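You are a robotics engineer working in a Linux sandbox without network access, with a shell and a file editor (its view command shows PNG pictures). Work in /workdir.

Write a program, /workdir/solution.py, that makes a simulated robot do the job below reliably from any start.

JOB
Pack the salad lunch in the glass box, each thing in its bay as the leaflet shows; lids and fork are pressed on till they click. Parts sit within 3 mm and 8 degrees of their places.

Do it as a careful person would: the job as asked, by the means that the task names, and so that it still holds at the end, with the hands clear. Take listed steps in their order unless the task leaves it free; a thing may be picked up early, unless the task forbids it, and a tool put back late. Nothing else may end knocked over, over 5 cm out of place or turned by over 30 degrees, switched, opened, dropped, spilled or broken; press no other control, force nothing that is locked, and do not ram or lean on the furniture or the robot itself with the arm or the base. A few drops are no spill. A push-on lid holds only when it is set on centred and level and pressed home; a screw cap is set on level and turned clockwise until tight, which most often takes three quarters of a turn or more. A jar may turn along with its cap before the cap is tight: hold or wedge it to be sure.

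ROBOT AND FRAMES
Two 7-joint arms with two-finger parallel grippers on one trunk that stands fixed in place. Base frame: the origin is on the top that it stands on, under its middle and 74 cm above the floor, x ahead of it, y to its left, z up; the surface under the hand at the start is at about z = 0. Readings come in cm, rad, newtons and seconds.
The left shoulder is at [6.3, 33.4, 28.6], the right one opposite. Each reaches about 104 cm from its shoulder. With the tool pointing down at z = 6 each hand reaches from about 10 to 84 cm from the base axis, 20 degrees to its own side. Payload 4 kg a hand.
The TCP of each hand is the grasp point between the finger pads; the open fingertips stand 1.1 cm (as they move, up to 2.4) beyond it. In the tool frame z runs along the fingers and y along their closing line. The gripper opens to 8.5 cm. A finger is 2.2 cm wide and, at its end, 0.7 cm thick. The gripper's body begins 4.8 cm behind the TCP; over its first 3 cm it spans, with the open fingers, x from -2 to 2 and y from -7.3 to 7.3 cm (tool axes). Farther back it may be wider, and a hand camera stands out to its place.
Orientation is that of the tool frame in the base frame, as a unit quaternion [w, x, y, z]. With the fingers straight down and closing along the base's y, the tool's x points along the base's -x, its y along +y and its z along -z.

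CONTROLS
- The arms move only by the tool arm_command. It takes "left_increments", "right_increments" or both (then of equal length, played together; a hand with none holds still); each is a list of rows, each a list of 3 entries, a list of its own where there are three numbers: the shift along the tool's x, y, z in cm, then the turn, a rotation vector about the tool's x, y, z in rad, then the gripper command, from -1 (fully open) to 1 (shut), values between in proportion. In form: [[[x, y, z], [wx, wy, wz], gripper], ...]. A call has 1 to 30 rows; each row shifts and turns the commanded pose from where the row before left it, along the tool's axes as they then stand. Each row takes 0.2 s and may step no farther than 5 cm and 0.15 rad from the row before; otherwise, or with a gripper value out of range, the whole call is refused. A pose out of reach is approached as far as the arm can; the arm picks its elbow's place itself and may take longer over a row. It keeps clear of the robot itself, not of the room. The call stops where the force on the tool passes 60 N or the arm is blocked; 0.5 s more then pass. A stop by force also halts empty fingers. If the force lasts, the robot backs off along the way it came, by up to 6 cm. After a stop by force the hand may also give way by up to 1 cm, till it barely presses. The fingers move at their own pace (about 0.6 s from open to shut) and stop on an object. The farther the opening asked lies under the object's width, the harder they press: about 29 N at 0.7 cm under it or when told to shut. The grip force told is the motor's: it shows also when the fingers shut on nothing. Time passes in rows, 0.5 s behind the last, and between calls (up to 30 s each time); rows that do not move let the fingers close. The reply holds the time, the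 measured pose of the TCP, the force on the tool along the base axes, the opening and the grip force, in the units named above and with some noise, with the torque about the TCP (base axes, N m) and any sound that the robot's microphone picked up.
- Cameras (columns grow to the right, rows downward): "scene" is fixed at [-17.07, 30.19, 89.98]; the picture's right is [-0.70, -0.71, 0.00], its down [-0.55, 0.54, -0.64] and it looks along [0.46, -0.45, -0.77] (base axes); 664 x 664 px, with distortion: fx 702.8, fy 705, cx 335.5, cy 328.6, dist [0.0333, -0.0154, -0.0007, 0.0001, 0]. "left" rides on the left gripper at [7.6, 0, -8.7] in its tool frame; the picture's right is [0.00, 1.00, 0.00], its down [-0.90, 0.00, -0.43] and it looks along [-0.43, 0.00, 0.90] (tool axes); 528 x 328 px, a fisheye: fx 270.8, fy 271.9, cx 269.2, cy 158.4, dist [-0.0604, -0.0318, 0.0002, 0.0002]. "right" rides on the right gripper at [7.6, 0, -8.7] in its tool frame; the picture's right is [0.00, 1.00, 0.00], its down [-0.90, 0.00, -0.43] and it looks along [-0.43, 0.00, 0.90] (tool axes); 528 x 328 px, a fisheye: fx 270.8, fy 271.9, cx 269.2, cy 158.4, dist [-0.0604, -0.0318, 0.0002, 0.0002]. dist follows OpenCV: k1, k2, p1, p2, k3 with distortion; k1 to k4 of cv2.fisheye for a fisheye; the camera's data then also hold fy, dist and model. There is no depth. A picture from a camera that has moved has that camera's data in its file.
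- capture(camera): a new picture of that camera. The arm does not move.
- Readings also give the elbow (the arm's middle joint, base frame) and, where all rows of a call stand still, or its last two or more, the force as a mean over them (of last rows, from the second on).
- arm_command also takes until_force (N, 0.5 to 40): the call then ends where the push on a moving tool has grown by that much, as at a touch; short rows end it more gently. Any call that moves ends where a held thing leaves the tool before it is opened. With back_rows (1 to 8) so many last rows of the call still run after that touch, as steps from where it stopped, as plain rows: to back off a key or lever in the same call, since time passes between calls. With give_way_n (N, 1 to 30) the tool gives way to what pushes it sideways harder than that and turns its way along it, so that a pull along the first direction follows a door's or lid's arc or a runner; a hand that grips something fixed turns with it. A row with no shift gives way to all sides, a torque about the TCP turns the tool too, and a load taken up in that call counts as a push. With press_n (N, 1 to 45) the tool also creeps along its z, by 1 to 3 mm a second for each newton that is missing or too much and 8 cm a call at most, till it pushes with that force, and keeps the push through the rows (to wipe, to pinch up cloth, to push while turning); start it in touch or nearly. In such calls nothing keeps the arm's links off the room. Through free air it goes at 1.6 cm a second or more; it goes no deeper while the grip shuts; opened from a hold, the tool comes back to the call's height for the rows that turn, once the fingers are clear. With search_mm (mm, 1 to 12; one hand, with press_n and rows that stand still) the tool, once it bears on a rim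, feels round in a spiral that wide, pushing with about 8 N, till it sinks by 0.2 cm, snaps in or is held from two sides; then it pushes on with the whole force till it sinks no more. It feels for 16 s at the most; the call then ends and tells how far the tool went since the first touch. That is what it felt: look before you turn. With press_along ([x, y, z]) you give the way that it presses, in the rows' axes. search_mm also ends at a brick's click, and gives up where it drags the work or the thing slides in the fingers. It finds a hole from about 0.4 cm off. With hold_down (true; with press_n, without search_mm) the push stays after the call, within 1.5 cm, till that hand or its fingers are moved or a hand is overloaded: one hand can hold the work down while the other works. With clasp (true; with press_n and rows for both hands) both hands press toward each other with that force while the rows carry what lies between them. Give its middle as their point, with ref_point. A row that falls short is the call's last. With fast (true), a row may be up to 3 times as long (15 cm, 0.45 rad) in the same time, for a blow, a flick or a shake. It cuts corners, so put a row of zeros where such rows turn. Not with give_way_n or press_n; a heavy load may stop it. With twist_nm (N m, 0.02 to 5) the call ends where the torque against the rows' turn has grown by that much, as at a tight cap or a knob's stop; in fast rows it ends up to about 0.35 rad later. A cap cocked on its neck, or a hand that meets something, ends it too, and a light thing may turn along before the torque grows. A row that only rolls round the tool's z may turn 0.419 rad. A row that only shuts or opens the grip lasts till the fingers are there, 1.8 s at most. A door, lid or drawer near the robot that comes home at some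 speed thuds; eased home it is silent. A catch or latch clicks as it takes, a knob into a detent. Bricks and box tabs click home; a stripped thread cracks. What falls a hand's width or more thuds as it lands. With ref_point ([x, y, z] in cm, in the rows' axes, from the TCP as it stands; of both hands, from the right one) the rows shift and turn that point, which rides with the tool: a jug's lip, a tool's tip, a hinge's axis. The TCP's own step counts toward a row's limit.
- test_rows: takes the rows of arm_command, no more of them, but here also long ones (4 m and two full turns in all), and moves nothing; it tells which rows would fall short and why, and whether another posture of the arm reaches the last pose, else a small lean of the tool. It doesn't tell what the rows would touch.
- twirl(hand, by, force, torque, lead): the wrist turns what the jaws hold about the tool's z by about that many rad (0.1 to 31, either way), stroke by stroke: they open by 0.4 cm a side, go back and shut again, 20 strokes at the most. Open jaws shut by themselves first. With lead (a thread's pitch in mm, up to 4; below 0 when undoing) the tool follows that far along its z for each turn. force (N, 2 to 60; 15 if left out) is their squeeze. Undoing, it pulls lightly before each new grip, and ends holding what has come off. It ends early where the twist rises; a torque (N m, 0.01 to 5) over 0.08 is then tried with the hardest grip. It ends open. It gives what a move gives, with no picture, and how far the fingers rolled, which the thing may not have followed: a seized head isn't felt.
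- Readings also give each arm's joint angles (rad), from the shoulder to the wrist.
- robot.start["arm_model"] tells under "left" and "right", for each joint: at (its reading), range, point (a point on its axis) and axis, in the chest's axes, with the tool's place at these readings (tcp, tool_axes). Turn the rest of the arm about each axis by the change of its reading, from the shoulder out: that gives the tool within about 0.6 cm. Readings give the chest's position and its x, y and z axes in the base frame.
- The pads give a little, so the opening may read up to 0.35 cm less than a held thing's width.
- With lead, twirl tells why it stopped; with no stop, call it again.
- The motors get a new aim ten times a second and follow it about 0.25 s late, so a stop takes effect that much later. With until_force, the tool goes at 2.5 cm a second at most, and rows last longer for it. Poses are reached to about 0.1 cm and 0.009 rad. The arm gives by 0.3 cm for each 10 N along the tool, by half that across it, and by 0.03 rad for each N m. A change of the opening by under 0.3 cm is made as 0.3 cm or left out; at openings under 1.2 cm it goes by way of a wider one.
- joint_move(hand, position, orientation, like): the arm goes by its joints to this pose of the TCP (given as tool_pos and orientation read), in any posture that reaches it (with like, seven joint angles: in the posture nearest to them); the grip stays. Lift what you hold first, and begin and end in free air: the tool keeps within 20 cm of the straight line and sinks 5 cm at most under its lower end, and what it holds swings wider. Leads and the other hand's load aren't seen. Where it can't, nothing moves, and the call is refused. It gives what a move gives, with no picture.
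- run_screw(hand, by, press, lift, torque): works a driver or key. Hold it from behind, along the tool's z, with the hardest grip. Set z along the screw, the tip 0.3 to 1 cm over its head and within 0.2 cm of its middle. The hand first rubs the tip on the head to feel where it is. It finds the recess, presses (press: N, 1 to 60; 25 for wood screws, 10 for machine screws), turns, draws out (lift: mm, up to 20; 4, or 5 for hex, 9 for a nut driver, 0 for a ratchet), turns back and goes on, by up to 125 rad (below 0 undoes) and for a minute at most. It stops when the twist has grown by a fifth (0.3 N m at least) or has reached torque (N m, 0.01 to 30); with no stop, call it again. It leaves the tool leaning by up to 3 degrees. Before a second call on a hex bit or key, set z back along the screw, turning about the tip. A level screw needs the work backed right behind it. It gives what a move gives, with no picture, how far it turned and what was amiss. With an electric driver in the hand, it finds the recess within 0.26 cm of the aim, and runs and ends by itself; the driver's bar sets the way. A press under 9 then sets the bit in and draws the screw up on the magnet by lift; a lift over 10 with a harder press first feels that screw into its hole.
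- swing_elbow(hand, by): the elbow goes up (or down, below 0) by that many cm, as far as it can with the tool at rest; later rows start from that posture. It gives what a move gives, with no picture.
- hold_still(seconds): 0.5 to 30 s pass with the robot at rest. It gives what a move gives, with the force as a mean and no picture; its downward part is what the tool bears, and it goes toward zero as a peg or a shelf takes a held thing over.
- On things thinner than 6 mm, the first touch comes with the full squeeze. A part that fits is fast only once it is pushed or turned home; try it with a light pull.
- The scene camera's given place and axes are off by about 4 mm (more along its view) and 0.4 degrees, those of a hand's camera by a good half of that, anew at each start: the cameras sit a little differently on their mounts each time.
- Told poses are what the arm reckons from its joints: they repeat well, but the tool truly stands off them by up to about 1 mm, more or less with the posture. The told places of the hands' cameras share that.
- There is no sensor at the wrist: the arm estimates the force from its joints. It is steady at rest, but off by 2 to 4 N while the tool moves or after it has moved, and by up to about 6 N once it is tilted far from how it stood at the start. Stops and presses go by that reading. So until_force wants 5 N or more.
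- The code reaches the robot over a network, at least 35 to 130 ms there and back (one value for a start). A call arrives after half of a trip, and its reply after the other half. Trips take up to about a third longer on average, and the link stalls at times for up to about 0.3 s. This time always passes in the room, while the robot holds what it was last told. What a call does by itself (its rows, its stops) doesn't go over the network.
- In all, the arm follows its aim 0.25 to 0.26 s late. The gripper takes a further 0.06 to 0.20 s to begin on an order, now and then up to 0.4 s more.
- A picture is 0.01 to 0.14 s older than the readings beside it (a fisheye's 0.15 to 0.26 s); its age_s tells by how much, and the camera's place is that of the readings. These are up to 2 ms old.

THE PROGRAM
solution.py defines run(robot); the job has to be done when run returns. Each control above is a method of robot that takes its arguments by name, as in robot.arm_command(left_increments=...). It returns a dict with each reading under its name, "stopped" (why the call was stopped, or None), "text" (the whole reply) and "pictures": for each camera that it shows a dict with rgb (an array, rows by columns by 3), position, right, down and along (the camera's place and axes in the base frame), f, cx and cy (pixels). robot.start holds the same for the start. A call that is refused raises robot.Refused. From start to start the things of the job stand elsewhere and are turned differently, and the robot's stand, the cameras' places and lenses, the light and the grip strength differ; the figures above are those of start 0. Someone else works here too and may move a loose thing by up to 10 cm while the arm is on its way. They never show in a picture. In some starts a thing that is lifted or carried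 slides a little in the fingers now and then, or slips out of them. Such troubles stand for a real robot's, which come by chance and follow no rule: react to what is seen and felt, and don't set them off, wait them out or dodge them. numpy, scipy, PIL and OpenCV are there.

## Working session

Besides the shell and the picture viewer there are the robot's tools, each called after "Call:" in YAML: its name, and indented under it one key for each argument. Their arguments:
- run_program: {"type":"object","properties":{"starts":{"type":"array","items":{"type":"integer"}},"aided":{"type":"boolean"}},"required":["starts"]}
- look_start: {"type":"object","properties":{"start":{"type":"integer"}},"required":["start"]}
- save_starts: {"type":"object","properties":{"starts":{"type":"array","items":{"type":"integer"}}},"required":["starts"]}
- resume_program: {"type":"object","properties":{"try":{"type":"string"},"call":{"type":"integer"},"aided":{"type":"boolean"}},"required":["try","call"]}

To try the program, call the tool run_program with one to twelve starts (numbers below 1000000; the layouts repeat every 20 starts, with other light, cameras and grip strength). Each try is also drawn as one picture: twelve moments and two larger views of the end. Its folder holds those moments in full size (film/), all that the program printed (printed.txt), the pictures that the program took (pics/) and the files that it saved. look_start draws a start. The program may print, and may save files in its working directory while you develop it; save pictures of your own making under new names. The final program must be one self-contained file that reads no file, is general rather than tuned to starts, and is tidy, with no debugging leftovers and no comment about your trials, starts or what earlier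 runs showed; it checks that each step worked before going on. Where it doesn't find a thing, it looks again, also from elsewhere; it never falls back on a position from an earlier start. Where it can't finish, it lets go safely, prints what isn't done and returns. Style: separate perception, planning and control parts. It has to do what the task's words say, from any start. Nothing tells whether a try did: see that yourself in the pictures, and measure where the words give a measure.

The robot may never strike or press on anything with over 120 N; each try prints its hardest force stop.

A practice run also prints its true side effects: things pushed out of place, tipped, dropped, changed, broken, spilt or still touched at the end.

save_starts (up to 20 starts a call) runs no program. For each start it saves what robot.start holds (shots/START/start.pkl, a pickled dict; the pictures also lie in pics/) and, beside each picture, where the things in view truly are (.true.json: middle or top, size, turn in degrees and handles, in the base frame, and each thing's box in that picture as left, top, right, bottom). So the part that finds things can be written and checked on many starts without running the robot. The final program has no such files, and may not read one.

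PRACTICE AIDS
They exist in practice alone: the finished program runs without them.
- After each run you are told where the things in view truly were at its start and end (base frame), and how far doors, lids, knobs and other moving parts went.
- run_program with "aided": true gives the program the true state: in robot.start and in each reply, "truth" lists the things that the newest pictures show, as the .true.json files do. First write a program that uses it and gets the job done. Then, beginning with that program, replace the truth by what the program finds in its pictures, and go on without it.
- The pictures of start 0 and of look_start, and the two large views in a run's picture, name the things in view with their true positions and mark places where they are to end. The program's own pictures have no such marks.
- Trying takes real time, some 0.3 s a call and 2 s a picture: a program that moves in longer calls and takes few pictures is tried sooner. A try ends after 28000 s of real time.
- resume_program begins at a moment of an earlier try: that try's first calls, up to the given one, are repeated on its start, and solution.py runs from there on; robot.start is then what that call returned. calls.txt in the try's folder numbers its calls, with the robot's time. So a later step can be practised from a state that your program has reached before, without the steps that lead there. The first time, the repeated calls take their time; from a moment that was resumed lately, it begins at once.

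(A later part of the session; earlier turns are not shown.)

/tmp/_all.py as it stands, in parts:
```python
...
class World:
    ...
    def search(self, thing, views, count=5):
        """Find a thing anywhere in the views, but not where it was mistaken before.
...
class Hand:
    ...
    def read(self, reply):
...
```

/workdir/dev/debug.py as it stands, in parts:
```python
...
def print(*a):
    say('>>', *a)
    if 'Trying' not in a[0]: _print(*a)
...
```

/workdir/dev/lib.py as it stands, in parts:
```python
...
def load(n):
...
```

```bash
cd /workdir/dev; python3 - <<'EOF'
import pickle,glob
prev=None
for f in sorted(glob.glob('/workdir/runs/055_start1065/v*.pkl')):
    d=pickle.load(open(f,'rb')); b=[(t['centre'],t['yaw']) for t in d['truth'] if t['name']=='prep board' and t['centre'][1]>0]
    if b and b!=prev: print(f[-8:],d['caller'],b,[(t['name'],t['centre']) for t in d['truth'] if t['centre'][1]>15 and t['name'] not in('prep board',)]); prev=b
EOF
head -40 ../runs/055_start1065/log.txt | cut -c1-190
```

```text
v004.pkl ['new', 'get_ready', 'survey'] [([28.2, 30.5, 1.1], -98.0)] [('long divider', [31.7, 40.6, 3.6]), ('short divider', [30.9, 35.4, 3.6]), ('short divider', [30.2, 30.1, 3.6]), ('lettuce chunk', [26.7, 24.7, 3.1]), ('boiled egg half', [18.7, 21.4, 2.3]), ('travel fork', [20.5, 36.5, 1.7])]
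v043.pkl ['advance', 'locate', 'look_round'] [([29.8, 39.5, 1.1], -95.0)] [('short divider', [31.6, 44.8, 3.6]), ('lettuce chunk', [28.7, 33.4, 3.1]), ('boiled egg half', [20.9, 29.5, 2.3]), ('travel fork', [21.8, 44.7, 1.7])]
v046.pkl ['carry', 'set_down', 'check_hold'] [([29.8, 39.4, 1.1], -95.0)] [('lettuce chunk', [28.7, 33.4, 3.1]), ('boiled egg half', [20.9, 29.5, 2.3]), ('travel fork', [21.8, 44.7, 1.7])]
#58 ready [array([-0.06,  0.07,  0.5 , -0.  , -0.  , -0.  ]), array([-0.03,  0.25,  0.1 ,  0.  ,  0.  ,  0.  ])]
#67 measure long divider True [17, 18] (0.75, 184) [31.64 40.61  3.6 ] err [-0.06  0.01 -0.  ] y-0 t0/0
#67 plan long divider left  w1.1 final cost 0.0+0.2+0.0 lean 0/0 open 3.1/1.8 0.0s
#75   grip True 1.13 29.2 last look 19 (0.5, 100) err [-0.06  0.   -0.  ] y-0 t0/0
#81   follow glass box True [20] (0.85, 193) err [-0.08 -0.05 -0.05] y0 t0/0
#84     touch [0.06 0.02 1.12] z 5.90
#85     touch [0.06 0.02 1.12] z 5.90
#85   let go off [0.05 0.02 0.52] 1.13 29.4
#95 measure long divider True [21, 22] (0.69, 181) [29.44  5.04  3.1 ] err [-0.06  0.04  0.  ] y-0 t0/0
#102 measure short divider True [23, 24] (0.72, 150) [30.12 30.1   3.6 ] err [-0.08 -0.   -0.  ] y-0 t0/0
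#102 plan short divider left  w0.3 final cost 0.3+0.0+0.0 lean 10/10 open 2.3/1.5 0.0s
#110   grip True 0.31 25.8 last look 25 (0.56, 99) err [-0.08  0.02 -0.  ] y-0 t0/0
#116   follow glass box True [26] (0.56, 99) err [-0.07 -0.03 -0.05] y0 t0/0
#122     touch [ 0.   -0.01  1.27] z 6.04
#123     touch [ 0.   -0.01  1.26] z 6.03
#123   let go off [ 0.   -0.01  0.66] 0.31 25.3
#133 measure short divider True [27, 28] (0.71, 86) [34.29  5.07  3.1 ] err [-0.11 -0.03  0.  ] y0 t0/0
#140 measure short divider True [29, 30] (0.74, 150) [30.87 35.34  3.6 ] err [-0.03 -0.06  0.  ] y-0 t0/0
#140 plan short divider left  w0.3 final cost 0.3+0.0+0.0 lean 10/10 open 2.3/1.5 0.0s
#148   grip True 0.31 25.3 last look 31 (0.68, 99) err [-0.03 -0.04  0.  ] y-0 t0/0
#150   ! arm_command stopped in row 4 (left hand): the held thing left the tool; the commanded pose is now the measured one
#150 >> Trying again, since the arm stopped: stopped in row 4 (left hand): the held thing left the tool; the commanded pose is now the measured one.
#161 search short divider True [32, 33, 34] [30.88 35.36  3.6 ] err [-0.02 -0.04  0.  ] y-0 t0/0
#168 measure short divider True [35, 36] (0.67, 150) [30.91 35.34  3.6 ] err [ 0.01 -0.06 -0.  ] y-0 t0/0
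#168 plan short divider left  w0.3 final cost 0.0+0.4+0.1 lean 0/0 open 2.3/1.5 0.0s
#176   grip True 0.31 25.5 last look 37 (0.65, 98) err [ 0.   -0.09 -0.  ] y-0 t0/0
#177   ! arm_command stopped in row 7 (left hand): the held thing left the tool; the commanded pose is now the measured one
#177 >> Trying again, since the arm stopped: stopped in row 7 (left hand): the held thing left the tool; the commanded pose is now the measured one.
#189 search short divider True [38, 39, 40] [30.29 35.65  3.65] err [-0.01 -0.05  0.05] y-0 t7/7
#196 measure short divider True [41, 42] (0.76, 154) [30.27 35.67  3.52] err [-0.03 -0.03 -0.08] y-0 t7/7
#196 plan short divider left  w0.3 final cost 0.0+0.2+0.1 lean 7/0 open 2.3/1.5 0.0s
#196 PUSH ('left', array([1.32, 8.9 , 0.  ]), array([30.01, 33.89,  4.77]), array([ 0.,  0., -1.])) 4.0s
#211 measure short divider True [43, 44] (0.76, 156) [31.58 44.69  3.66] err [-0.02 -0.11  0.06] y0 t8/7
#211   follow lettuce False [43, 44] (0.0, 49) err [-2.01 -8.78 -0.  ] y176 t0/0
#211 search lettuce True [43, 44] [28.69 33.37  3.1 ] err [-0.01 -0.03 -0.  ] y-1 t0/0
#211 plan short divider left  w0.3 final cost 0.0+0.0+0.1 lean 8/0 open 2.3/1.5 0.0s
#219   grip True 0.35 25.2 last look 45 (0.62, 97) err [-0.01 -0.1   0.06] y0 t8/7
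#225   follow glass box True [46] (0.57, 203) err [-0.06 -0.07 -0.05] y0 t0/0
#231     touch [ 0.02 -0.02  0.67] z 5.47
#231   let go off [ 0.03 -0.03  0.07] 0.31 25.1
```

```bash
cd /workdir/dev; cat parts/43_grasps.py
```

```text
# =============================================================================================
# Planning: where to grip a thing and where to set it down
# =============================================================================================

CARRYING_HEIGHT = 11.0
ACROSS, ALONG, ANY_WAY = (0, 180), (-90, 90), range(0, 360, 15)

# For a thing in one of the stances, the pads meet it at a height over its middle and at a spot on
# its x axis, and the fingertips pass that point by a depth. The hand turns about the upright, leans
# about its closing line, and rolls out of square where it has to.
Grip = namedtuple("Grip", "cost width turns height depths leans spots stances rolls",
                  defaults=[(0,), UPRIGHT, (0,)])
POT_GRIPS = [Grip(0, 4.28, ANY_WAY, 0.7, (1.1, 0.9, 0.6), (0, 10, 20, 30, 44, 56, 70, 86)),
             Grip(0.3, 4.2, ANY_WAY, 0.0, (0.9, 0.3), (0, 20), stances=UPSIDE_DOWN)]
EDGE_GRIP = Grip(0.3, 4.8, ACROSS, 0.0, (0.45, 0.15, 0.0), (0, 15, 30), (0, -1.4, 1.4, -2.8, 2.8, -4.0, 4.0),
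                 ON_FACE, (0, 12, 24, 36))
GRIPS = {
    LONG_DIVIDER: [Grip(0, 1.1, ACROSS, 1.6, (1.7, 1.0), (0, 10, 20)),
                   Grip(0.3, 0.3, ACROSS, 1.6, (1.7, 1.0), (0, 10, 20), (-2.0, 2.0, -4.0, 4.0, -5.2, 5.2, -5.9, 5.9),
                        UPRIGHT + UPSIDE_DOWN),
                   EDGE_GRIP._replace(spots=EDGE_GRIP.spots + (-5.5, 5.5))],
    SHORT_DIVIDER: [Grip(0, 0.3, ACROSS, 1.6, (1.7, 1.0), (0, 10, 20), (0, -1.4, 1.4, -2.8, 2.8, -4.2, 4.2)),
                    EDGE_GRIP],
    LETTUCE: [Grip(0, 5.45, ALONG, 1.2, (1.5, 1.1, 0.8, 0.5), (0, 10, 20, 30)),
              Grip(0.3, 4.95, ACROSS, 1.1, (1.6, 1.0), (0, 15, 30)),
              Grip(0.3, 5.45, ALONG, 1.2, (1.5, 0.8), (0, 20, 45), stances=ON_FACE + UPSIDE_DOWN),
              Grip(0.3, 4.95, ACROSS, 1.2, (1.5, 0.8), (0, 20, 45), stances=ON_END + UPSIDE_DOWN),
              Grip(0.6, 3.8, ACROSS, 1.2, (1.5, 0.8), (0, 20), stances=ON_FACE),
              Grip(0.6, 3.8, ALONG, 1.2, (1.5, 0.8), (0, 20), stances=ON_END)],
    EGG: [Grip(0, 5.49, ALONG, 0.9, (0.7, 0.5, 0.35), (0, 10, 20, 30)),
          Grip(0.3, 4.3, ACROSS, 0.9, (1.1, 0.8, 0.5), (0, 15, 30)),
          Grip(0.3, 5.49, ALONG, 0.2, (1.3, 0.7), (0, 20, 40), stances=ON_FACE),
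          Grip(0.3, 4.3, ACROSS, -0.9, (0.5, 0.2), (0, 15), stances=UPSIDE_DOWN),
          Grip(0.6, 5.49, ALONG, -0.9, (0.5, 0.2), (0, 15), stances=UPSIDE_DOWN)],
    DRESSING: POT_GRIPS,
    BACON: POT_GRIPS,
    POT_LID: [Grip(0, 4.93, ANY_WAY, 0.35, (0.7, 0.5, 0.3, 0.15), (0, 8, 16, 24, 32)),
              Grip(0.3, 4.93, ANY_WAY, 0.35, (0.7, 0.4), (0, 16), stances=UPSIDE_DOWN),
              Grip(0.6, 4.93, ANY_WAY, 0.0, (0.5,), (45, 58, 90), stances=UPRIGHT + UPSIDE_DOWN),
              Grip(3.0, 1.1, ACROSS, 2.2, (1.0, 0.6, 0.3), (0,), stances=ON_RIM)],
    BOX_LID: [Grip(0, 2.4, ACROSS, 0.45, (0.62, 0.45, 0.3), (0, 8, 16))],
    FORK: [Grip(0, 1.4, ACROSS, 0.25, (0.53, 0.38, 0.22), (0, 8, 16, 24), (-0.8,)),
           Grip(0.3, 1.4, ACROSS, 0.25, (0.53, 0.38, 0.22), (0, 8, 16, 24), (-2.0, 1.5, -4.5), UPRIGHT + UPSIDE_DOWN),
           Grip(0.3, 1.4, ACROSS, 0.25, (0.0,), (32, 40), (-0.8, 1.5))],
}

# A grasp is the tool's pose in the thing's frame. A site is where the hand takes or leaves a thing:
# it comes from high above to a pose near by, and from there straight to the tool pose. In a move
# with a meeting, the other hand takes the thing over in the air and sets it down. In a push, the
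# shut fingers shift a thing along the table.
Grasp = namedtuple("Grasp", "tool width cost square", defaults=[0.0, True])
Site = namedtuple("Site", "tool near high opening cost")
Meeting = namedtuple("Meeting", "giver taker grasp")
Move = namedtuple("Move", "side grasp pick drop goal meeting", defaults=[None])
Push = namedtuple("Push", "side site shift")
STAND_OFF, TAKING_SPARE = 7.0, 2.0
GREATEST_LEAN, CAPPING_LEAN = 63 * DEG, 10 * DEG


def both_ways(angles):
    return sorted({sign * angle * DEG for angle in angles for sign in (-1, 1)})


@functools.lru_cache(maxsize=None)
def grasps(kind):
    found = []
    for grip in GRIPS[kind]:
        for stance, turn, lean, roll, depth, spot in itertools.product(
                grip.stances, grip.turns, both_ways(grip.leans), both_ways(grip.rolls), grip.depths, grip.spots):
            axes = stance.T @ about_z(turn * DEG) @ about_x(roll) @ tool_axes(0, lean)
            width, slant = grip.width * math.cos(roll), abs(math.sin(roll))
            point = kind.middle + (spot, 0, 0) + grip.height * stance[2]
            tcp = point + (depth + slant * grip.width / 2 - tip_reach(width)) * axes[:, 2]
            cost = grip.cost + abs(lean) / (35 * DEG) + grip.depths[0] - depth + 0.4 * abs(spot) + 3 * slant
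            found.append(Grasp(frame(tcp, axes), width, cost, roll == 0))
    return sorted(found, key=lambda grasp: grasp.cost)


def alike_poses(kind, pose):
    """The poses in which a thing is the same as in this one."""
    turns = ANY_WAY if not kind.period else (0,) if kind in (LETTUCE, EGG, FORK) else (0, 180)
    return [pose @ level(0, 0, 0, turn * DEG) for turn in turns]


@functools.lru_cache(maxsize=None)
def swept_hand(width):
    """Balls (x, y, z, radius) that amply cover a hand as it comes up to a thing and shuts on it."""
    fingers = np.vstack([finger_points(width)[::2], finger_points(width + TAKING_SPARE)[::2]])
    middles, radii = HAND_BALLS[:, :3], HAND_BALLS[:, 3] * np.where(HAND_BALLS[:, 3] > 3.5, 1.45, 1.2)
    balls = np.vstack([np.c_[fingers, np.zeros(len(fingers))], np.c_[middles, radii]])
    return np.vstack([balls, balls[::3] - (0, 0, 3, 0)])


def hands_apart(first, second):
    """Whether two hands can hold a thing at the same time."""
    a, b = swept_hand(first.width), swept_hand(second.width)
    distances = cdist(transform(first.tool, a[:, :3]), transform(second.tool, b[:, :3]))
    return (distances - a[:, 3:] - b[:, 3]).min() > 0.5


class Planner:
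    """Plans how to move one thing among the others, with the idle arm parked."""

    def __init__(self, world, thing, failures=(), without=None):
        self.world, self.thing, self.kind, self.failures = world, thing, thing.kind, failures
        self.solids = world.solids(thing, without) + MAST + list(COLUMNS.values())
        self.floors, self.sites = world.floors(), {}
        tall = [solid for solid in self.solids if solid.corners()[:, 2].max() > CARRYING_HEIGHT]
        self.tall = {side: tall + arm_solids(other, parking_stop(other).posture.joints)[:4]
                     for side, other in OTHER_SIDE.items()}

    def site(self, side, pose, grasp, taking):
        """The site for a hand that takes or leaves the thing at a pose, or None if there is none."""
        tool = pose @ grasp.tool
        key = (side, taking, grasp.width, tuple(np.rint(tool[:3].ravel() * 500)))
        if key not in self.sites:
            self.sites[key] = self.fit_hand(side, pose, tool, grasp.width, taking)
        return self.sites[key]

    def fit_hand(self, side, pose, tool, width, taking):
        way = unit(UP - tool[2, 1] * tool[:3, 1])
        capping = self.kind is POT_LID and not taking and self.world.box.outside(*pose[:2, 3]) < 0
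        if way[2] < 0.7 or -tool[2, 2] < math.cos(CAPPING_LEAN if capping else GREATEST_LEAN):
            return None
        corners = transform(pose, self.kind.hull)
        solids = nearby(self.solids, tool[:3, 3], 24)
        if taking:
            rise = corners[:, 2].max() + 1.2 - transform(tool, finger_points(width))[:, 2].min()
        else:
            close = nearby(solids, transform(pose, self.kind.middle), 5.0)
            tops = [solid.corners()[:, 2].max() for solid in close]
            rise = min(max(tops, default=0), CARRYING_HEIGHT - 2) + 1.0 - corners[:, 2].min()
        near = shifted(tool, way * max(rise, 1.5) / way[2])
        high = shifted(near, UP * max(CARRYING_HEIGHT - corners[:, 2].min() - max(rise, 1.5), 1.0))
        arm = self.fit_arm(side, tool, high)
        if arm is None:
            return None
        own = [solid.placed(pose) for solid in self.kind.solids]
        if min(hand_gap(each, solids + own + self.floors) for each in (tool, near)) < 0.15:
            return None
        least = 1.5 * abs(tool[2, 1]) - 0.05 if self.kind in DIVIDERS else -0.05 if has_fallen(pose) else 0.08
        if gap(transform(tool, finger_points(width)), 0.0, self.floors) < least:
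            return None
        fingers = self.fit_fingers(tool, way, width, taking, nearby(solids, tool[:3, 3], 10), own)
        if fingers is None:
            return None
        failed = sum(abs(difference(tool, other)).max() < 0.3 for other in self.failures)
        return Site(tool, near, Stop(high, arm[0]), fingers[0], arm[1] + fingers[1] + failed)

    def fit_arm(self, side, tool, high):
        """A posture over the site from which the arm can go straight down, and its cost."""
        for swivel in SWIVELS:
            low, raised = solve_posture(side, tool, swivel), solve_posture(side, high, swivel)
            if not (low and raised) or abs(low.joints - raised.joints).max() > 1.0:
                continue
            tall = self.tall[side]
            if min(arm_gap(side, low, tall), arm_gap(side, raised, tall), hand_gap(high, tall)) > SWING_MARGIN / 2:
                return raised, max(low.strain, raised.strain) + 0.03 * max(reach_to(side, tool[:3, 3]) - HANDY, 0)
        return None

    def fit_fingers(self, tool, way, width, taking, solids, own):
        """The opening with which the fingers best pass the thing and its neighbours, and its cost."""
        best, spares = None, (2.0, 1.4, 0.9, 0.6) if taking else (0.7, 0.5)
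        shut = transform(tool, finger_points(width))
        for spare in spares:
            opening = max(width + spare, 1.5)
            points = transform(tool, finger_points(opening))
            if min(gap(points, 0.0, self.floors), gap(points, 0.0, own)) < 0.06:
                continue
            swept = np.vstack([shut] + [points + way * rise for rise in (0, 1.5, 4)])
            room = gap(swept, 0.0, solids)
            cost = 2 * max(0.7 - room, 0) + (0.6 if taking else 1.0) * (spares[0] - spare)
            if room > 0.03 and (best is None or cost < best[1]):
                best = opening, cost
        return best

    def best_drop(self, side, grasp, goals):
        """The cheapest site at which the hand can leave the thing at one of the goals, and that goal."""
        drops = [(self.site(side, goal, grasp, False), goal) for goal in goals]
        return min((each for each in drops if each[0]), key=lambda each: each[0].cost, default=(None, None))

    def best_move(self, pose, goals, side_costs):
        best, least = None, math.inf
        for grasp in grasps(self.kind):
            for side, side_cost in side_costs.items():
                cost = grasp.cost + side_cost
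                pick = self.site(side, pose, grasp, True) if cost < least else None
                if pick and cost + pick.cost < least:
                    drop, goal = self.best_drop(side, grasp, goals)
                    if drop and cost + pick.cost + drop.cost < least:
                        best, least = Move(side, grasp, pick, drop, goal), cost + pick.cost + drop.cost
        return best

    def meeting(self, side, first, second):
        """Stops at which the hand of this side holds the thing out, and the other is about to take it."""
        other, (a, b) = OTHER_SIDE[side], (first.tool[:3, 2], second.tool[:3, 2])
        apart = unit(a - b)
        together = unit(a + b) if np.linalg.norm(a + b) > 0.1 else unit(np.cross(first.tool[:3, 1], apart))
        own = np.c_[together, apart, np.cross(together, apart)]
        solids, best, least = CLUTTER + nearby(self.solids, np.array([34, 0, 30]), 45), None, math.inf
        for x, y, z, angle in itertools.product((30, 36, 24), (0, -10, 10), (19, 25, 31), range(0, 360, 30)):
            toward, across = about_y(angle * DEG) @ -UP, np.array([0, -OUTWARD[side], 0])
            pose = frame((x, y, z), np.c_[toward, across, np.cross(toward, across)] @ own.T) @ frame(-self.kind.middle)
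            cost = 0.05 * z + 0.02 * abs(y)
            tools = pose @ first.tool, pose @ second.tool, pose @ second.tool @ frame(-STAND_OFF * UP)
            ways = [postures(*each) for each in zip((side, other, other), tools)] if cost < least else [[]]
            if not all(ways) or abs(ways[1][0].joints - ways[2][0].joints).max() > 0.8:
                continue
            giver, taker, waiting = (each[0] for each in ways)
            cost += giver.strain + taker.strain + waiting.strain
            if cost < least and min(clearances(arm, posture.joints, finger_points(4), solids).min() for arm, posture
                                    in ((side, giver), (other, taker), (other, waiting))) > SWING_MARGIN + 0.5:
                best, least = Meeting(Stop(tools[0], giver), Stop(tools[2], waiting), second), cost
        return best

    def best_handover(self, pose, goals):
        """A move in which one hand picks the thing up and the other one sets it down."""
        pairs, square = [], [grasp for grasp in grasps(self.kind) if grasp.square]
        for side in SIDES:
            picks = ((grasp, site) for grasp in square if (site := self.site(side, pose, grasp, True)))
            drops = ((grasp, *drop) for grasp in square if (drop := self.best_drop(OTHER_SIDE[side], grasp, goals))[0])
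            picks = list(itertools.islice(picks, 48))
            drops = list(itertools.islice(drops, 48)) if picks else []
            for (second, drop, goal), (first, pick) in itertools.product(drops, picks):
                cost = first.cost + pick.cost + 1.5 * second.cost + drop.cost
                pairs.append((cost, second, Move(side, first, pick, drop, goal)))
        fitting = (pair for pair in sorted(pairs, key=lambda pair: pair[0]) if hands_apart(pair[2].grasp, pair[1]))
        for _, second, move in itertools.islice(fitting, 12):
            if meeting := self.meeting(move.side, move.grasp, second):
                return move._replace(meeting=meeting)
        return None

    def resting_poses(self, axes, count=2):
        """Poses, like these axes but for a turn, at a few handy, level spots with room all round."""
        grid = np.stack(np.meshgrid(np.arange(0, 60.0), np.arange(-64, 65.0), 1.5, indexing="ij"), -1)[:, :, 0]
        room = np.min([solid.distance(grid + UP * rise) for solid in self.solids for rise in (-1, 1, 5)], 0)
        edges = [block(*board.kind.size[:2], -9, 19).placed(board.pose) for board in self.world.boards()]
        rim = np.min([abs(edge.distance(grid)) for edge in edges], 0, initial=9)
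        merit = np.where((room > 1.5) & (rim > 1.0), np.minimum(room, 7) + np.minimum(rim, 2), -math.inf)
        spots = np.array([(x, y) for x in range(14, 46, 2) for y in range(-46, 48, 2)])
        turns = [about_z(turn * DEG) @ axes for turn in range(0, 360, 30)]
        body = np.array(list(itertools.product(np.linspace(-0.5, 0.5, 9), repeat=3))) * self.kind.size
        footprints = [np.unique(np.rint(body @ turn[:2].T).astype(int), axis=0) + spots[:, None] for turn in turns]
        merits = np.array([merit[cells[..., 0], cells[..., 1] + 64].min(1) for cells in footprints])
        ways = cdist(spots, [self.thing.middle[:2]])[:, 0]
        reaches = cdist(spots, [shoulder[:2] for shoulder in SHOULDERS.values()])
        awkward = np.maximum(0.5 * (28 - reaches), 0.2 * (reaches - HANDY)).clip(0).sum(1)
        ranks = np.median(np.maximum(merits, 0), 0) + merits.max(0) - awkward - np.where(ways < 4, 9, 0.1 * ways)
        poses = []
        while count and ranks.max() > -math.inf:
            index, count = ranks.argmax(), count - 1
            (x, y), ranks = spots[index], np.where(cdist(spots, spots[index][None])[:, 0] < 10, -math.inf, ranks)
            poses += [self.kind.resting(x, y, self.world.floor_at(x, y), turn)
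                      for turn, each in zip(turns, merits[:, index]) if each > 0]
        return poses

    def next_move(self, goals, side_costs):
        """A move to one of the goals, or else to a free spot at which the thing is easier to grip."""
        pose = self.thing.pose
        move = self.best_move(pose, goals, side_costs)
        if move:
            return move
        as_it_lies = self.resting_poses(pose[:3, :3])
        if self.kind in DIVIDERS:
            return self.best_handover(pose, goals) or self.best_move(pose, as_it_lies, side_costs)
        upright = self.resting_poses(np.eye(3))
        move = self.best_move(pose, upright, side_costs)
        if move or not has_fallen(pose):
            return move
        promising = [each for each in as_it_lies[::2] if self.best_move(each, upright, side_costs)]
        return (self.best_move(pose, promising, side_costs) or self.best_handover(pose, upright)
                or self.best_move(pose, as_it_lies, side_costs))

    def pressing_site(self, side):
        """A site at which the shut fingers stand on the middle of the thing."""
        own, heights = self.thing.solids(), np.arange(0, 5, 0.05)
        top = self.thing.middle + UP * next(
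            (each for each in heights if gap(self.thing.middle + oval_outline(2.2, 2.2, each), 0.0, own) > 0), 5)
        solids, sites = nearby(self.solids, top, 24), []
        for turn, lean in itertools.product(ANY_WAY, both_ways((0, 8, 16, 32))):
            axes = tool_axes(yaw_of(self.thing.pose) + turn * DEG, lean)
            tool = frame(top + 0.2 * UP - axes @ (1.1 * np.sign(lean), 0, tip_reach(0)), axes)
            high, fingers = shifted(tool, UP * (CARRYING_HEIGHT + 1 - top[2])), transform(tool, finger_points(0))
            arm, room = self.fit_arm(side, tool, high), min(gap(fingers, 0.0, solids), hand_gap(tool, solids))
            if arm and room > 0.15 and gap(fingers, 0.0, own) > 0.1:
                cost = arm[1] + abs(lean) / (16 * DEG) - 2 * min(room, 1.0) + 0.2 * abs(math.sin(turn * DEG))
                sites.append(Site(tool, shifted(tool, UP), Stop(high, arm[0]), 0.0, cost))
        return min(sites, key=lambda site: site.cost, default=None)

    def body(self, shrink):
        """Points all through the thing, but for a rim as thick as given."""
        ticks = [np.linspace(-half, half, int(2.5 * half) + 2) for half in np.maximum(self.kind.size / 2 - shrink, 0)]
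        points = transform(self.thing.pose, np.array(list(itertools.product(*ticks))) + self.kind.middle)
        return points[::len(points) // 400 + 1]

    def clear_shifts(self):
        """For each way along the table, the free shift that brings the thing to most room, and its merit."""
        body, middle, found = self.body(0.4), self.thing.middle, []
        bottom, boards = body[:, 2].min(), [board.solids()[0] for board in self.world.boards()]
        solids = [solid for solid in nearby(self.solids + boards, middle, 24)
                  if solid.corners()[:, 2].max() > bottom + 0.3]
        flat = body * (1, 1, 0) + UP * (bottom + 0.3)
        for turn in range(0, 360, 10):
            shifts = np.arange(0, 12, 0.25)[:, None] * about_z(yaw_of(self.thing.pose) + turn * DEG)[:, 0]
            gaps, rooms = (np.min([solid.distance(points + shifts[:, None]) for solid in solids + MAST], 0)
                           for points in (body, flat))
            free = np.cumsum((gaps[:, gaps[0] > 0.1] < 0.05).any(1)) == 0
            merits = []
            for shift, room in list(zip(shifts[free], np.minimum(rooms[free], 3.0)))[6::2]:
                floors = {self.world.floor_at(*(point + shift)[:2]) for point in flat[::len(flat) // 8 + 1]}
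                reach = min(reach_to(side, middle + shift) for side in SIDES)
                cost = 0.04 * np.linalg.norm(shift) + 0.1 * max(26 - reach, reach - 42, 0) + 0.7 * len(floors)
                merits.append((room.mean() + 0.5 * room.min() - cost, shift))
            found += sorted(merits, key=lambda each: -each[0])[:1]
        return sorted(found, key=lambda each: -each[0])

    def starts_behind(self, way):
        """Tool poses, with their costs, from which the shut fingers meet the thing when they go that way."""
        own, body, middle, across = self.thing.solids(), self.body(0.0), self.thing.middle, np.cross(UP, way)
        backs = np.arange(11, 0, -0.2)[:, None] * way
        for aside, floor, rise in itertools.product((0, -1.2, 1.2), (0.0, BOARD_TOP), (0.1, 0.7, 1.15)):
            met = body[abs((body - middle) @ across - aside) < 0.6, 2] > floor + rise + (0.35 if rise > 0.1 else 0.1)
            if not met.any() or floor + rise < body[:, 2].min() - 1.2:
                continue
            for turn, lean in itertools.product(range(0, 360, 90), both_ways((0, 16, 32))):
                axes = tool_axes(math.atan2(way[1], way[0]) + turn * DEG, lean)
                fingers = finger_points(0) @ axes.T
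                tips = fingers[fingers[:, 2] < fingers[:, 2].min() + 0.05].mean(0)
                places = middle * (1, 1, 0) + (floor + rise) * UP + aside * across - tips - backs
                gaps = np.min([solid.distance(fingers[::2] + places[:, None]).min(1) for solid in own], 0)
                cost = abs(lean) + floor + rise + 0.5 * abs(aside)
                yield frame(places[max(np.argmax(gaps < 0.4) - 1, 0)], axes), cost

    def pushing_site(self, side, shift):
        """A site just behind the thing from which the shut fingers can push it by a shift."""
        solids, own = nearby(self.solids, self.thing.middle, 30), self.thing.solids()
        for tool, cost in sorted(self.starts_behind(unit(shift)), key=lambda start: start[1]):
            path = [shifted(tool, UP * rise) for rise in (1, 2, 4)]
            path += [shifted(tool, share * (shift + 0.5 * unit(shift))) for share in np.linspace(0, 1, 7)]
            swept = np.array([transform(each, finger_points(0)) for each in path])
            if gap(swept, 0.0, self.floors) < 0.05 or gap(swept, 0.0, solids) < 0.1 or gap(swept[:3], 0.0, own) < 0.2:
                continue
            high = shifted(tool, UP * (CARRYING_HEIGHT + 3.5 - tool[2, 3]))
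            arm = self.fit_arm(side, path[-1], tool) and self.fit_arm(side, tool, high)
            failed = any(math.dist(tool[:3, 3], other[:3, 3]) < 1 for other in self.failures)
            if arm and not failed and min(hand_gap(each, solids + self.floors) for each in path) > 0.3:
                return Site(tool, shifted(tool, UP), Stop(high, arm[0]), 0.0, cost + arm[1])
        return None

    def best_push(self):
        """The best of the clear shifts that a hand can give the thing, or None."""
        sides = sorted(SIDES, key=lambda side: abs(reach_to(side, self.thing.middle) - 36))
        pushes = ((site.cost - 2 * merit, Push(side, site, shift)) for side in sides
                  for merit, shift in self.clear_shifts() if (site := self.pushing_site(side, shift)))
        return min(itertools.islice(pushes, 10), key=lambda each: each[0], default=(0, None))[1]
```

```bash
cd /workdir/dev; sed -n 1,75p ../runs/055_start1041/log.txt | cut -c1-150; tail -22 ../runs/055_start1041/log.txt | cut -c1-150; grep -l PUSH ../runs/0*/log.txt | wc -l
```

```text
#56 ready [array([ 0.21,  0.18, -0.04, -0.01,  0.  ,  0.  ]), array([ 0.21,  0.06,  0.07, -0.  ,  0.  , -0.  ])]
#63 measure long divider True [17, 18] (0.64, 179) [37.03 38.92  3.6 ] err [0.03 0.02 0.  ] y0 t0/0
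#63 plan long divider left  w1.1 final cost 0.0+0.1+0.0 lean 0/0 open 3.1/1.8 0.0s
#71   grip True 1.12 41.1 last look 19 (0.51, 100) err [0.04 0.03 0.  ] y-0 t0/0
#77   follow glass box True [20] (0.84, 171) err [ 0.03  0.01 -0.05] y-0 t0/0
#80     touch [ 0.   -0.04  0.57] z 5.34
#80   let go off [ 0.01 -0.04 -0.03] 1.12 40.8
#90 measure long divider True [21, 22] (0.64, 177) [28.27 -1.79  3.1 ] err [-0.03  0.01  0.  ] y-0 t0/0
#97 measure short divider True [23, 24] (0.74, 146) [35.54 28.42  3.6 ] err [ 0.04  0.02 -0.  ] y-0 t0/0
#97 plan short divider left  w0.3 final cost 0.0+0.1+0.0 lean 0/0 open 2.3/1.5 0.0s
#105   grip True 0.31 35.5 last look 25 (0.61, 95) err [ 0.05  0.07 -0.  ] y0 t0/0
#111   follow glass box True [26] (0.61, 95) err [ 0.05 -0.01 -0.05] y-0 t0/0
#116     touch [-0.01 -0.02  0.6 ] z 7.55
#117     touch [-0.01 -0.02  0.58] z 7.53
#119     touch [ 0.04 -0.02  0.59] z 7.54
#120     touch [ 0.04 -0.01  0.59] z 7.54
#122     touch [-0.14 -0.02  0.59] z 7.54
#123     touch [-0.14 -0.03  0.58] z 7.53
#125     touch [0.04 0.14 0.6 ] z 7.55
#126     touch [0.04 0.15 0.6 ] z 7.55
#128     touch [ 0.07 -0.17  0.57] z 7.52
#129     touch [ 0.05 -0.16  0.57] z 7.52
#129   lower blocked at [ 0.02 -0.02  2.17]
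#134   follow glass box True [27] (0.61, 95) err [ 0.05 -0.01 -0.05] y-0 t0/0
#139     touch [-0.01 -0.02  0.57] z 7.52
#140     touch [-0.01 -0.02  0.57] z 7.52
#142     touch [0.04 0.   0.59] z 7.54
#143     touch [ 0.05 -0.04  0.59] z 7.54
#145     touch [-0.15  0.03  0.58] z 7.53
#146     touch [-0.14  0.03  0.59] z 7.54
#148     touch [0.05 0.09 0.6 ] z 7.55
#149     touch [0.05 0.12 0.58] z 7.53
#151     touch [-0.01 -0.13  0.59] z 7.54
#152     touch [-0.01 -0.13  0.59] z 7.54
#152   lower blocked at [-0.04  0.04  2.19]
#157   follow glass box True [28] (0.61, 95) err [ 0.05 -0.01 -0.05] y-0 t0/0
#162     touch [-0.06 -0.02  0.59] z 7.54
#163     touch [-0.04 -0.05  0.59] z 7.54
#165     touch [0.06 0.05 0.57] z 7.52
#166     touch [ 0.05 -0.03  0.58] z 7.53
#168     touch [-0.12  0.03  0.6 ] z 7.55
#169     touch [-0.11  0.02  0.6 ] z 7.55
#171     touch [0.05 0.13 0.59] z 7.54
#172     touch [0.05 0.15 0.59] z 7.54
#174     touch [ 0.04 -0.14  0.6 ] z 7.55
#175     touch [ 0.06 -0.13  0.61] z 7.56
#175   lower blocked at [0.03 0.02 2.21]
#176 >> Trying again, since the short divider does not go into its place.
#180     touch [-0.01  0.03  0.6 ] z 8.05
#181     touch [0.04 0.02 0.58] z 8.03
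#181   lower blocked at [0.05 0.03 2.18]
#182     touch [-0.02 -0.04  3.37] z 8.03
#183     touch [-0.01 -0.02  3.37] z 8.03
#183   let go off [0. 0. 0.] 0.31 36.5
#193 measure short divider True [29, 30] (0.72, 135) [35.53 28.43  3.6 ] err [0.03 0.03 0.  ] y-1 t0/0
#193 plan short divider left  w0.3 final cost 0.0+0.1+0.0 lean 0/0 open 2.3/1.5 0.0s
#201   grip True 0.31 36.4 last look 31 (0.62, 95) err [0.03 0.05 0.  ] y-0 t0/0
#207   follow glass box True [32] (0.62, 95) err [ 0.05 -0.01 -0.05] y-0 t0/0
#213     touch [-0.01  0.    0.6 ] z 5.42
#213   let go off [-0.01  0.01 -0.  ] 0.31 35.7
#223 measure short divider True [33, 34] (0.71, 85) [33.05 -0.98  3.1 ] err [0.05 0.02 0.  ] y0 t0/0
#230 measure short divider True [35, 36] (0.71, 147) [36.29 33.67  3.6 ] err [ 0.09 -0.03 -0.  ] y-0 t0/0
#230 plan short divider left  w0.3 final cost 0.0+0.1+0.0 lean 0/0 open 2.3/1.5 0.0s
#238   grip True 0.31 36.2 last look 37 (0.64, 95) err [ 0.09 -0.    0.  ] y-0 t0/0
#244   follow glass box True [38] (0.6, 194) err [-0.   -0.02 -0.05] y-0 t0/0
#250     touch [0.05 0.01 0.62] z 5.39
#250   let go off [0.05 0.01 0.02] 0.31 36.2
#260 measure short divider True [39, 40] (0.56, 88) [23.4  -2.65  3.1 ] err [-0.   -0.05  0.  ] y0 t0/0
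#267 measure lettuce True [41, 42] (0.8, 144) [44.75 16.66  2.76] err [-0.05 -0.04 -0.04] y-0 t20/20
#273 measure lettuce True [41, 42, 43, 44] (0.81, 278) [44.74 16.67  2.74] err [-0.06 -0.03 -0.06] y-0 t20/20
#273 plan lettuce left  w5.5 final cost 0.0+1.0+0.8 lean 20/0 open 6.0/6.0 0.6s
#281   grip True 5.4 9.1 last look 45 (0.65, 89) err [-0.05 -0.03 -0.06] y0 t20/20
#287   follow glass box True [46] (0.65, 89) err [ 0.02 -0.03 -0.05] y-1 t0/0
#290   let go off [ 0.03 -0.03 -0.01] 5.4 9.6
#300 measure lettuce True [47, 48] (0.55, 143) [33.52 -4.22  2.6 ] err [ 0.02 -0.02  0.  ] y0 t0/0
#671   grip True 1.4 40.4 last look 106 (0.57, 149) err [-0.12 -0.05  0.07] y-1 t4/3
#677   follow box lid True [107] (0.74, 38) err [ 0.01 -0.01 -0.  ] y-0 t0/0
#680     touch [ 0.02 -0.04  1.13] z 11.22
#681     touch [ 0.01 -0.01  0.97] z 11.06
#686   press None [29.13 -1.69 10.9 ]
#686   let go off [ 0.03 -0.02  0.21] 1.4 40.8
#695 measure fork True [108, 109] (0.71, 194) [28.48 -1.86  8.8 ] err [-0.02 -0.06  0.2 ] y-0 t4/3
#695 plan fork left  w1.4 final cost 0.6+0.0+0.4 lean 4/0 open 3.4/2.1 0.5s
#703   grip False 0.0 31.3 last look 110 (0.62, 124) err [ 0.03 -0.    0.2 ] y-0 t4/3
#704 >> Trying again, since the fingers missed the fork.
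#712 measure fork True [111, 112] (0.72, 187) [28.48 -1.76  8.8 ] err [-0.02 -0.06  0.2 ] y0 t4/3
#712 plan fork left  w1.4 final cost 0.6+0.0+0.4 lean 4/0 open 3.4/2.1 0.4s
#720   grip True 1.4 40.5 last look 113 (0.57, 149) err [-0.04 -0.06  0.2 ] y0 t4/3
#726   follow box lid True [114] (0.73, 38) err [ 0.03 -0.   -0.  ] y-0 t0/0
#729     touch [-0.03 -0.01  0.89] z 10.96
#730     touch [-0.03 -0.01  0.89] z 10.96
#733   ! arm_command heard: snap
#733   press None [29.08 -1.69 10.81]
#733   let go off [-0.07 -0.03  0.14] 1.4 40.8
#742 measure fork True [115, 116] (0.74, 166) [28.25 -1.82  8.2 ] err [-0.05 -0.02 -0.  ] y-1 t0/0
#742 >> The lunch is packed.
#744 pictures 116 cpu 83
34
```

```bash
cd /workdir/dev; awk -F'[# ]' '$2>=560 && $2<=675' ../runs/055_start1041/log.txt | cut -c1-150; cat parts/60_hand.py; for f in ../runs/0[345]*/log.txt; do n=$(grep -c "plan fork" $f); p=$(grep -c "measure fork" $f); [ $p -gt 2 ] && echo -n "$(echo $f | cut -d/ -f3):$n/$p "; done
```

```text
#562     touch [ 0.03 -0.03  0.69] z 9.46
#564   ! arm_command heard: snap
#564   press None [28.29 -1.92  9.32]
#564   let go off [ 0.04 -0.07 -0.05] 2.41 40.8
#573 measure box lid True [92, 93] (0.83, 200) [28.22 -1.8   7.1 ] err [ 0.02 -0.   -0.  ] y-0 t0/0
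#582 measure fork True [94, 95] (0.72, 221) [25.86 34.73  1.65] err [-0.04  0.03 -0.05] y0 t0/0
#582 plan fork left  w1.4 final cost 1.5+0.0+1.2 lean 32/32 open 3.4/2.1 0.5s
#590   grip True 1.4 40.6 last look 96 (0.62, 127) err [-0.03 -0.06 -0.05] y-0 t0/0
#596   follow box lid True [97] (0.7, 55) err [ 0.09 -0.02 -0.  ] y-0 t0/0
#599     touch [0.09 0.03 0.91] z 10.83
#600     touch [0.06 0.02 0.91] z 10.83
#605   press None [30.48 -1.47 10.68]
#605   let go off [0.09 0.   0.18] 1.4 40.8
#614 measure fork True [98, 99] (0.68, 212) [28.47 -1.82  8.76] err [-0.03 -0.02  0.16] y-1 t3/3
#614 plan fork left  w1.4 final cost 0.6+0.0+0.4 lean 3/0 open 3.4/2.1 0.4s
#622   grip True 1.4 41.3 last look 100 (0.58, 150) err [-0.14 -0.05  0.16] y-1 t3/3
#628   follow box lid True [101] (0.7, 36) err [ 0.13  0.02 -0.  ] y-0 t0/0
#630     touch [ 0.02 -0.02  0.17] z 11.44
#632     touch [ 0.02 -0.1   1.36] z 11.48
#633     touch [0.02 0.   1.39] z 11.51
#638   press None [29.18 -1.7  11.37]
#638   let go off [ 0.06 -0.06  0.65] 0.0 30.4
#647 measure fork True [102, 103] (0.68, 163) [28.47 -1.64  8.2 ] err [ 0.07  0.06 -0.4 ] y-1 t0/3
#651     touch [ 0.04 -0.01  0.9 ] z 11.52
#655   press None [28.57 -1.67 11.4 ]
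#663 measure fork True [104, 105] (0.72, 189) [28.47 -1.73  8.67] err [ 0.07 -0.03  0.07] y-0 t4/3
#663 plan fork left  w1.4 final cost 0.6+0.0+0.4 lean 4/0 open 3.4/2.1 0.5s
#671   grip True 1.4 40.4 last look 106 (0.57, 149) err [-0.12 -0.05  0.07] y-1 t4/3


# =============================================================================================
# Control
# =============================================================================================

TOUCH = 6.0
GENTLE_PINCH, EDGE_PINCH = 0.27, 0.55


class Trouble(Exception):
    """A step did not go as planned; the hand stands still and may try something else."""


class NoWay(Trouble):
    """An arm cannot get to where it was to go."""


class DeadEnd(Exception):
    """A step has failed so often that the job cannot be finished."""


class Hand:
    """One arm with its gripper and camera. It keeps track of the pose that it was last told."""

    def __init__(self, robot, side):
        self.robot, self.side, self.clicks, self.balks = robot, side, 0, 0
        self.read(robot.start)
        self.aim, self.grip = self.pose, -1.0
        self.camera, self.trail = Camera(), deque(maxlen=16)
        self.thing = self.held = self.width = self.least_squeeze = None

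    def read(self, reply):
        w, x, y, z = reply[f"{self.side}_orientation"]
        self.pose = frame(reply[f"{self.side}_tool_pos"], Rotation.from_quat([x, y, z, w]).as_matrix())
        self.joints = np.array(reply[f"{self.side}_joint angles"])
        self.opening = reply[f"{self.side}_opening"]
        self.squeeze = reply[f"{self.side}_gripper_force"]
        self.clicks += any(line.startswith("heard") and ("snap" in line or "click" in line)
                           for line in reply["text"].splitlines())
        return reply

    def call(self, control, **arguments):
        try:
            return self.read(control(**arguments))
        except self.robot.Refused as refusal:
            raise NoWay(f"a move was refused: {refusal}") from refusal

    def points(self):
        """Points on the fingers and on what they hold, in the tool frame."""
        load = [] if self.thing is None else [solid.placed(self.held).corners() for solid in self.thing.kind.solids]
        return np.vstack([finger_points(self.opening)[::3], *load])

    def bulk(self):
        """The arm, its fingers and their load, as obstacles for the other arm."""
        load = [] if self.thing is None else [solid.placed(self.pose @ self.held) for solid in self.thing.kind.solids]
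        return arm_solids(self.side, self.joints) + [block(3, self.opening + 3, -5, 2.3).placed(self.pose)] + load

    def look(self):
        """A picture from the hand's camera, once the arm has come to rest."""
        self.call(self.robot.hold_still, seconds=0.5)
        picture = self.robot.capture(camera=self.side)["pictures"][self.side]
        arm = [Cover(solid, None) for solid in arm_solids(self.side, self.joints)[:4]]
        return View(picture, self.camera, self.pose, self.opening, arm)

    def play(self, rows, **options):
        return self.call(self.robot.arm_command, **{f"{self.side}_increments": rows}, **options)

    def still_rows(self, count):
        return [[[0, 0, 0], [0, 0, 0], self.grip]] * count

    def jump(self, stop, halvings=3):
        """Go to a stop by the joints; in smaller parts if the robot finds no way in one."""
        x, y, z, w = Rotation.from_matrix(stop.tool[:3, :3]).as_quat()
        try:
            reply = self.call(self.robot.joint_move, hand=self.side, position=stop.tool[:3, 3].tolist(),
                              orientation=[w, x, y, z], like=stop.posture.joints.tolist())
        except NoWay:
            if not halvings:
                raise
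            self.jump(Stop(*posture_at(self.side, (self.joints + stop.posture.joints) / 2)), halvings - 1)
            self.jump(stop, halvings - 1)
            return
        self.aim = self.pose if reply["stopped"] else stop.tool
        self.trail.append(self.joints)
        if reply["stopped"]:
            raise Trouble(f"the arm stopped: {reply['stopped']}")

    def slide(self, target, step=2.0, until_force=None):
        """Go straight to a pose. Returns False if a touch ended the move before."""
        shift, turn = target[:3, 3] - self.aim[:3, 3], difference(self.aim, target)[3:]
        count = max(math.ceil(np.linalg.norm(shift) / step), math.ceil(np.linalg.norm(turn) / 0.12), 1)
        count = min(count, 30)
        rows = [[(shift @ self.aim[:3, :3] @ rotation(turn * row / count) / count).tolist(),
                 (turn / count).tolist(), self.grip] for row in range(count)]
        reply = self.play(rows, **({"until_force": until_force} if until_force else {}))
        short, astray = "out of reach" in reply["text"], math.dist(self.pose[:3, 3], target[:3, 3]) > 0.5
        self.aim = self.pose if short or astray or reply["stopped"] else target
        if short:
            raise Trouble("the arm fell short of its aim")
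        if reply["stopped"] and not (until_force and "as much as was asked" in reply["text"]):
            raise Trouble(f"the arm stopped: {reply['stopped']}")
        return not reply["stopped"]

    def feel(self, target, step, slack=0.25):
        """Go toward a pose till something is in the way. Returns whether it came within the slack.

        An early touch may be no more than the friction in the arm, so it is tried a second time.
        """
        return any(self.slide(target, step, TOUCH) or math.dist(self.pose[:3, 3], target[:3, 3]) < slack
                   for _ in range(2))

    def set_opening(self, width):
        self.grip = float(np.clip(1 - 2 * width / FULLY_OPEN, -1, 1))
        if self.play(self.still_rows(2))["stopped"]:
            self.aim = self.pose

    def touch_down(self):
        """Feel for the surface just under the fingertips."""
        self.slide(shifted(self.aim, -0.7 * UP), 0.1, TOUCH)

    def close_on(self, thing, grasp):
        """Shut the fingers on a thing, as hard as it bears. Returns whether they hold it."""
        soft, edgewise = thing.kind in SOFT, thing.kind in DIVIDERS and grasp.width > 2
        self.width, self.least_squeeze = grasp.width, 1.0 if soft else 5.0
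        self.set_opening(self.width - GENTLE_PINCH if soft else self.width - EDGE_PINCH if edgewise else 0)
        if soft and self.squeeze < 2.5 and self.opening > self.width - 0.4:
            self.set_opening(self.width - GENTLE_PINCH - 0.15)
        if self.holds():
            self.thing, self.held = thing, centred(thing.kind, inverse(self.pose) @ thing.pose, inverse(grasp.tool))
        return self.holds()

    def holds(self):
        return self.squeeze > self.least_squeeze and abs(self.opening - self.width) < min(0.5, 0.6 * self.width)

    def press_down(self, forces, travel):
        """Press harder and harder till something clicks, but sink no farther than the travel."""
        clicks, start = self.clicks, self.pose[2, 3]
        for force in forces:
            self.play(self.still_rows(3), press_n=force, press_along=(-UP @ self.pose[:3, :3]).tolist())
            self.aim = self.pose
            if self.clicks > clicks or start - self.pose[2, 3] > travel:
                break
030_start42:2/3 031_start1:2/3 031_start5:2/4 031_start6:2/3 034_start47:1/3 036_start73:5/5 041_start81:3/7 045_start113:2/3 055_start1041:5/7 055_start1049:2/3 
```

```bash
cd /workdir/dev; cat > u8.py <<'EOF'
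import glob,pickle,re,math,os,numpy as np
for f in sorted(glob.glob('/workdir/runs/0*/log.txt')):
    txt=open(f).read(); n=len(re.findall(r"PUSH \('",txt))
    if not n: continue
    run=os.path.dirname(f); first={}; last={}
    for g in sorted(glob.glob(run+'/v*.pkl')):
        for t in pickle.load(open(g,'rb'))['truth']:
            if t['name']=='prep board': k=t['size'][0]; first.setdefault(k,t); last[k]=t
            if t['name']=='glass lunch box': first.setdefault('box',t); last['box']=t
    mv={k:round(math.dist(first[k]['centre'],last[k]['centre']),1) for k in first}
    if max(mv.values(),default=0)>0.5: print(run.split('/')[-1],n,'pushes',mv)
    else: print(run.split('/')[-1][:3]+'_'+run.split('start')[1],n,end='; ')
print()
M=[];G=[];L=[];L0=[]
for f in sorted(glob.glob('/workdir/runs/0[45]*/log.txt')):
    run=os.path.dirname(f); lines=open(f).read().split('\n'); m=None; lid=None
    vec=lambda l:np.array(re.search(r'err \[([^\]]*)\]',l).group(1).split(),float)
    def axis(n,name):
        T=pickle.load(open(f'{run}/v{n:03d}.pkl','rb'))['truth']; y=math.radians(next(t['yaw'] for t in T if t['name']==name)); return np.array([[math.cos(y),math.sin(y),0],[-math.sin(y),math.cos(y),0]])
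    try:
      for l in lines:
        if 'measure fork True' in l and 'err' in l: m=vec(l)
        elif 'measure box lid True' in l and 'err' in l: lid=vec(l)
        elif ' measure ' in l: m=None
        elif '  grip ' in l and m is not None and 'err' in l:
            a=axis(int(re.search(r'last look (\d+)',l).group(1)),'travel fork'); M.append(a@m); G.append(a@vec(l))
        elif 'follow box lid True' in l and lid is not None:
            a=axis(int(re.search(r'True \[(\d+)',l).group(1)),'lunch box lid'); L0.append(a@lid); L.append(a@vec(l))
    except Exception as e: pass
for n,A in (('fork measured',M),('fork last look',G),('lid measured',L0),('lid followed',L)):
    A=np.array(A); print(n,len(A),'mean',A.mean(0).round(3),'sd',A.std(0).round(3),'max',abs(A).max(0).round(2))
EOF
python3 u8.py; grep -n -B4 -A6 "missed the fork" ../runs/055_start1049/log.txt | cut -c1-150; grep -c "missed the fork" ../runs/0[345]*/log.txt | grep -v ":0"; grep -n "def distance" -A12 parts/10_geometry.py
```

```text
027_11 8; 027_15 2; 027_2 3; 027_3 3; 027_4 12; 027_7 1; 030_34 1; 033_7 1; 036_73 1; 037_6 1; 039_10 1; 039_16 1; 039_18 1; 040_14 1; 040_6 1; 041_82 1; 042_93 2; 044_1 1; 044_4 2; 044_start7 1 pushes {'box': 0.0, 28.0: 1.3, 30.0: 0.0}
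045_107 1; 055_start1065 1 pushes {'box': 0.0, 30.0: 0.0, 28.0: 9.0}

fork measured 54 mean [-0.065 -0.01 ] sd [0.509 0.048] max [3.76 0.13]
fork last look 54 mean [-0.042  0.004] sd [0.516 0.06 ] max [3.76 0.21]
lid measured 51 mean [-0.012 -0.003] sd [0.073 0.08 ] max [0.19 0.19]
lid followed 51 mean [-0.012 -0.001] sd [0.087 0.059] max [0.48 0.15]
108-#570 measure box lid True [103, 104] (0.81, 200) [29.31 -8.27  7.1 ] err [-0.09 -0.07  0.  ] y0 t0/0
109-#579 measure fork True [105, 106] (0.76, 220) [23.79 23.5   1.65] err [-0.01 -0.   -0.05] y1 t0/0
110-#579 plan fork right  w1.4 final cost 0.6+0.1+0.4 lean 0/0 open 3.4/2.1 0.3s
111-#589   grip False 0.0 30.4 last look 107 (0.67, 136) err [-0.12  0.   -0.05] y0 t0/0
112:#590 >> Trying again, since the fingers missed the fork.
113-#600 measure fork True [108, 109] (0.75, 218) [23.68 23.52  1.65] err [-0.02  0.02 -0.05] y0 t0/0
114-#600 plan fork right  w1.4 final cost 0.3+0.1+1.1 lean 0/0 open 3.4/2.1 0.5s
115-#610   grip True 1.4 39.8 last look 110 (0.68, 136) err [-0.13  0.05 -0.05] y0 t0/0
116-#616   follow box lid True [111] (0.76, 56) err [-0.12 -0.04  0.  ] y0 t0/0
117-#619     touch [ 0.12 -0.01  0.76] z 10.52
118-#620     touch [ 0.12 -0.02  0.75] z 10.51
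../runs/055_start1041/log.txt:1
../runs/055_start1049/log.txt:1
134:    def distance(self, points):
135-        beyond = abs((points - self.pose[:3, 3]) @ self.pose[:3, :3]) - self.size / 2
136-        x, y, z = beyond[..., 0] + self.radius, beyond[..., 1] + self.radius, beyond[..., 2]
137-        side = (np.hypot(np.maximum(x, 0), np.maximum(y, 0)) + np.minimum(np.maximum(x, y), 0)
138-                - self.radius)
139-        return np.hypot(np.maximum(side, 0), np.maximum(z, 0)) + np.minimum(np.maximum(side, z), 0)
140-
141-    def hides(self, eye, points, behind=False):
142-        """Which points it covers as seen from the eye; with behind, also those that it backs."""
143-        start, ray = (eye - self.pose[:3, 3]) @ self.pose[:3, :3], (points - eye) @ self.pose[:3, :3]
144-        ray = np.where(abs(ray) < 1e-9, 1e-9, ray)
145-        middle, half = -start / ray, (self.size / 2 + 0.15) / abs(ray)
146-        enters, leaves = (middle - half).max(-1), (middle + half).min(-1)
```

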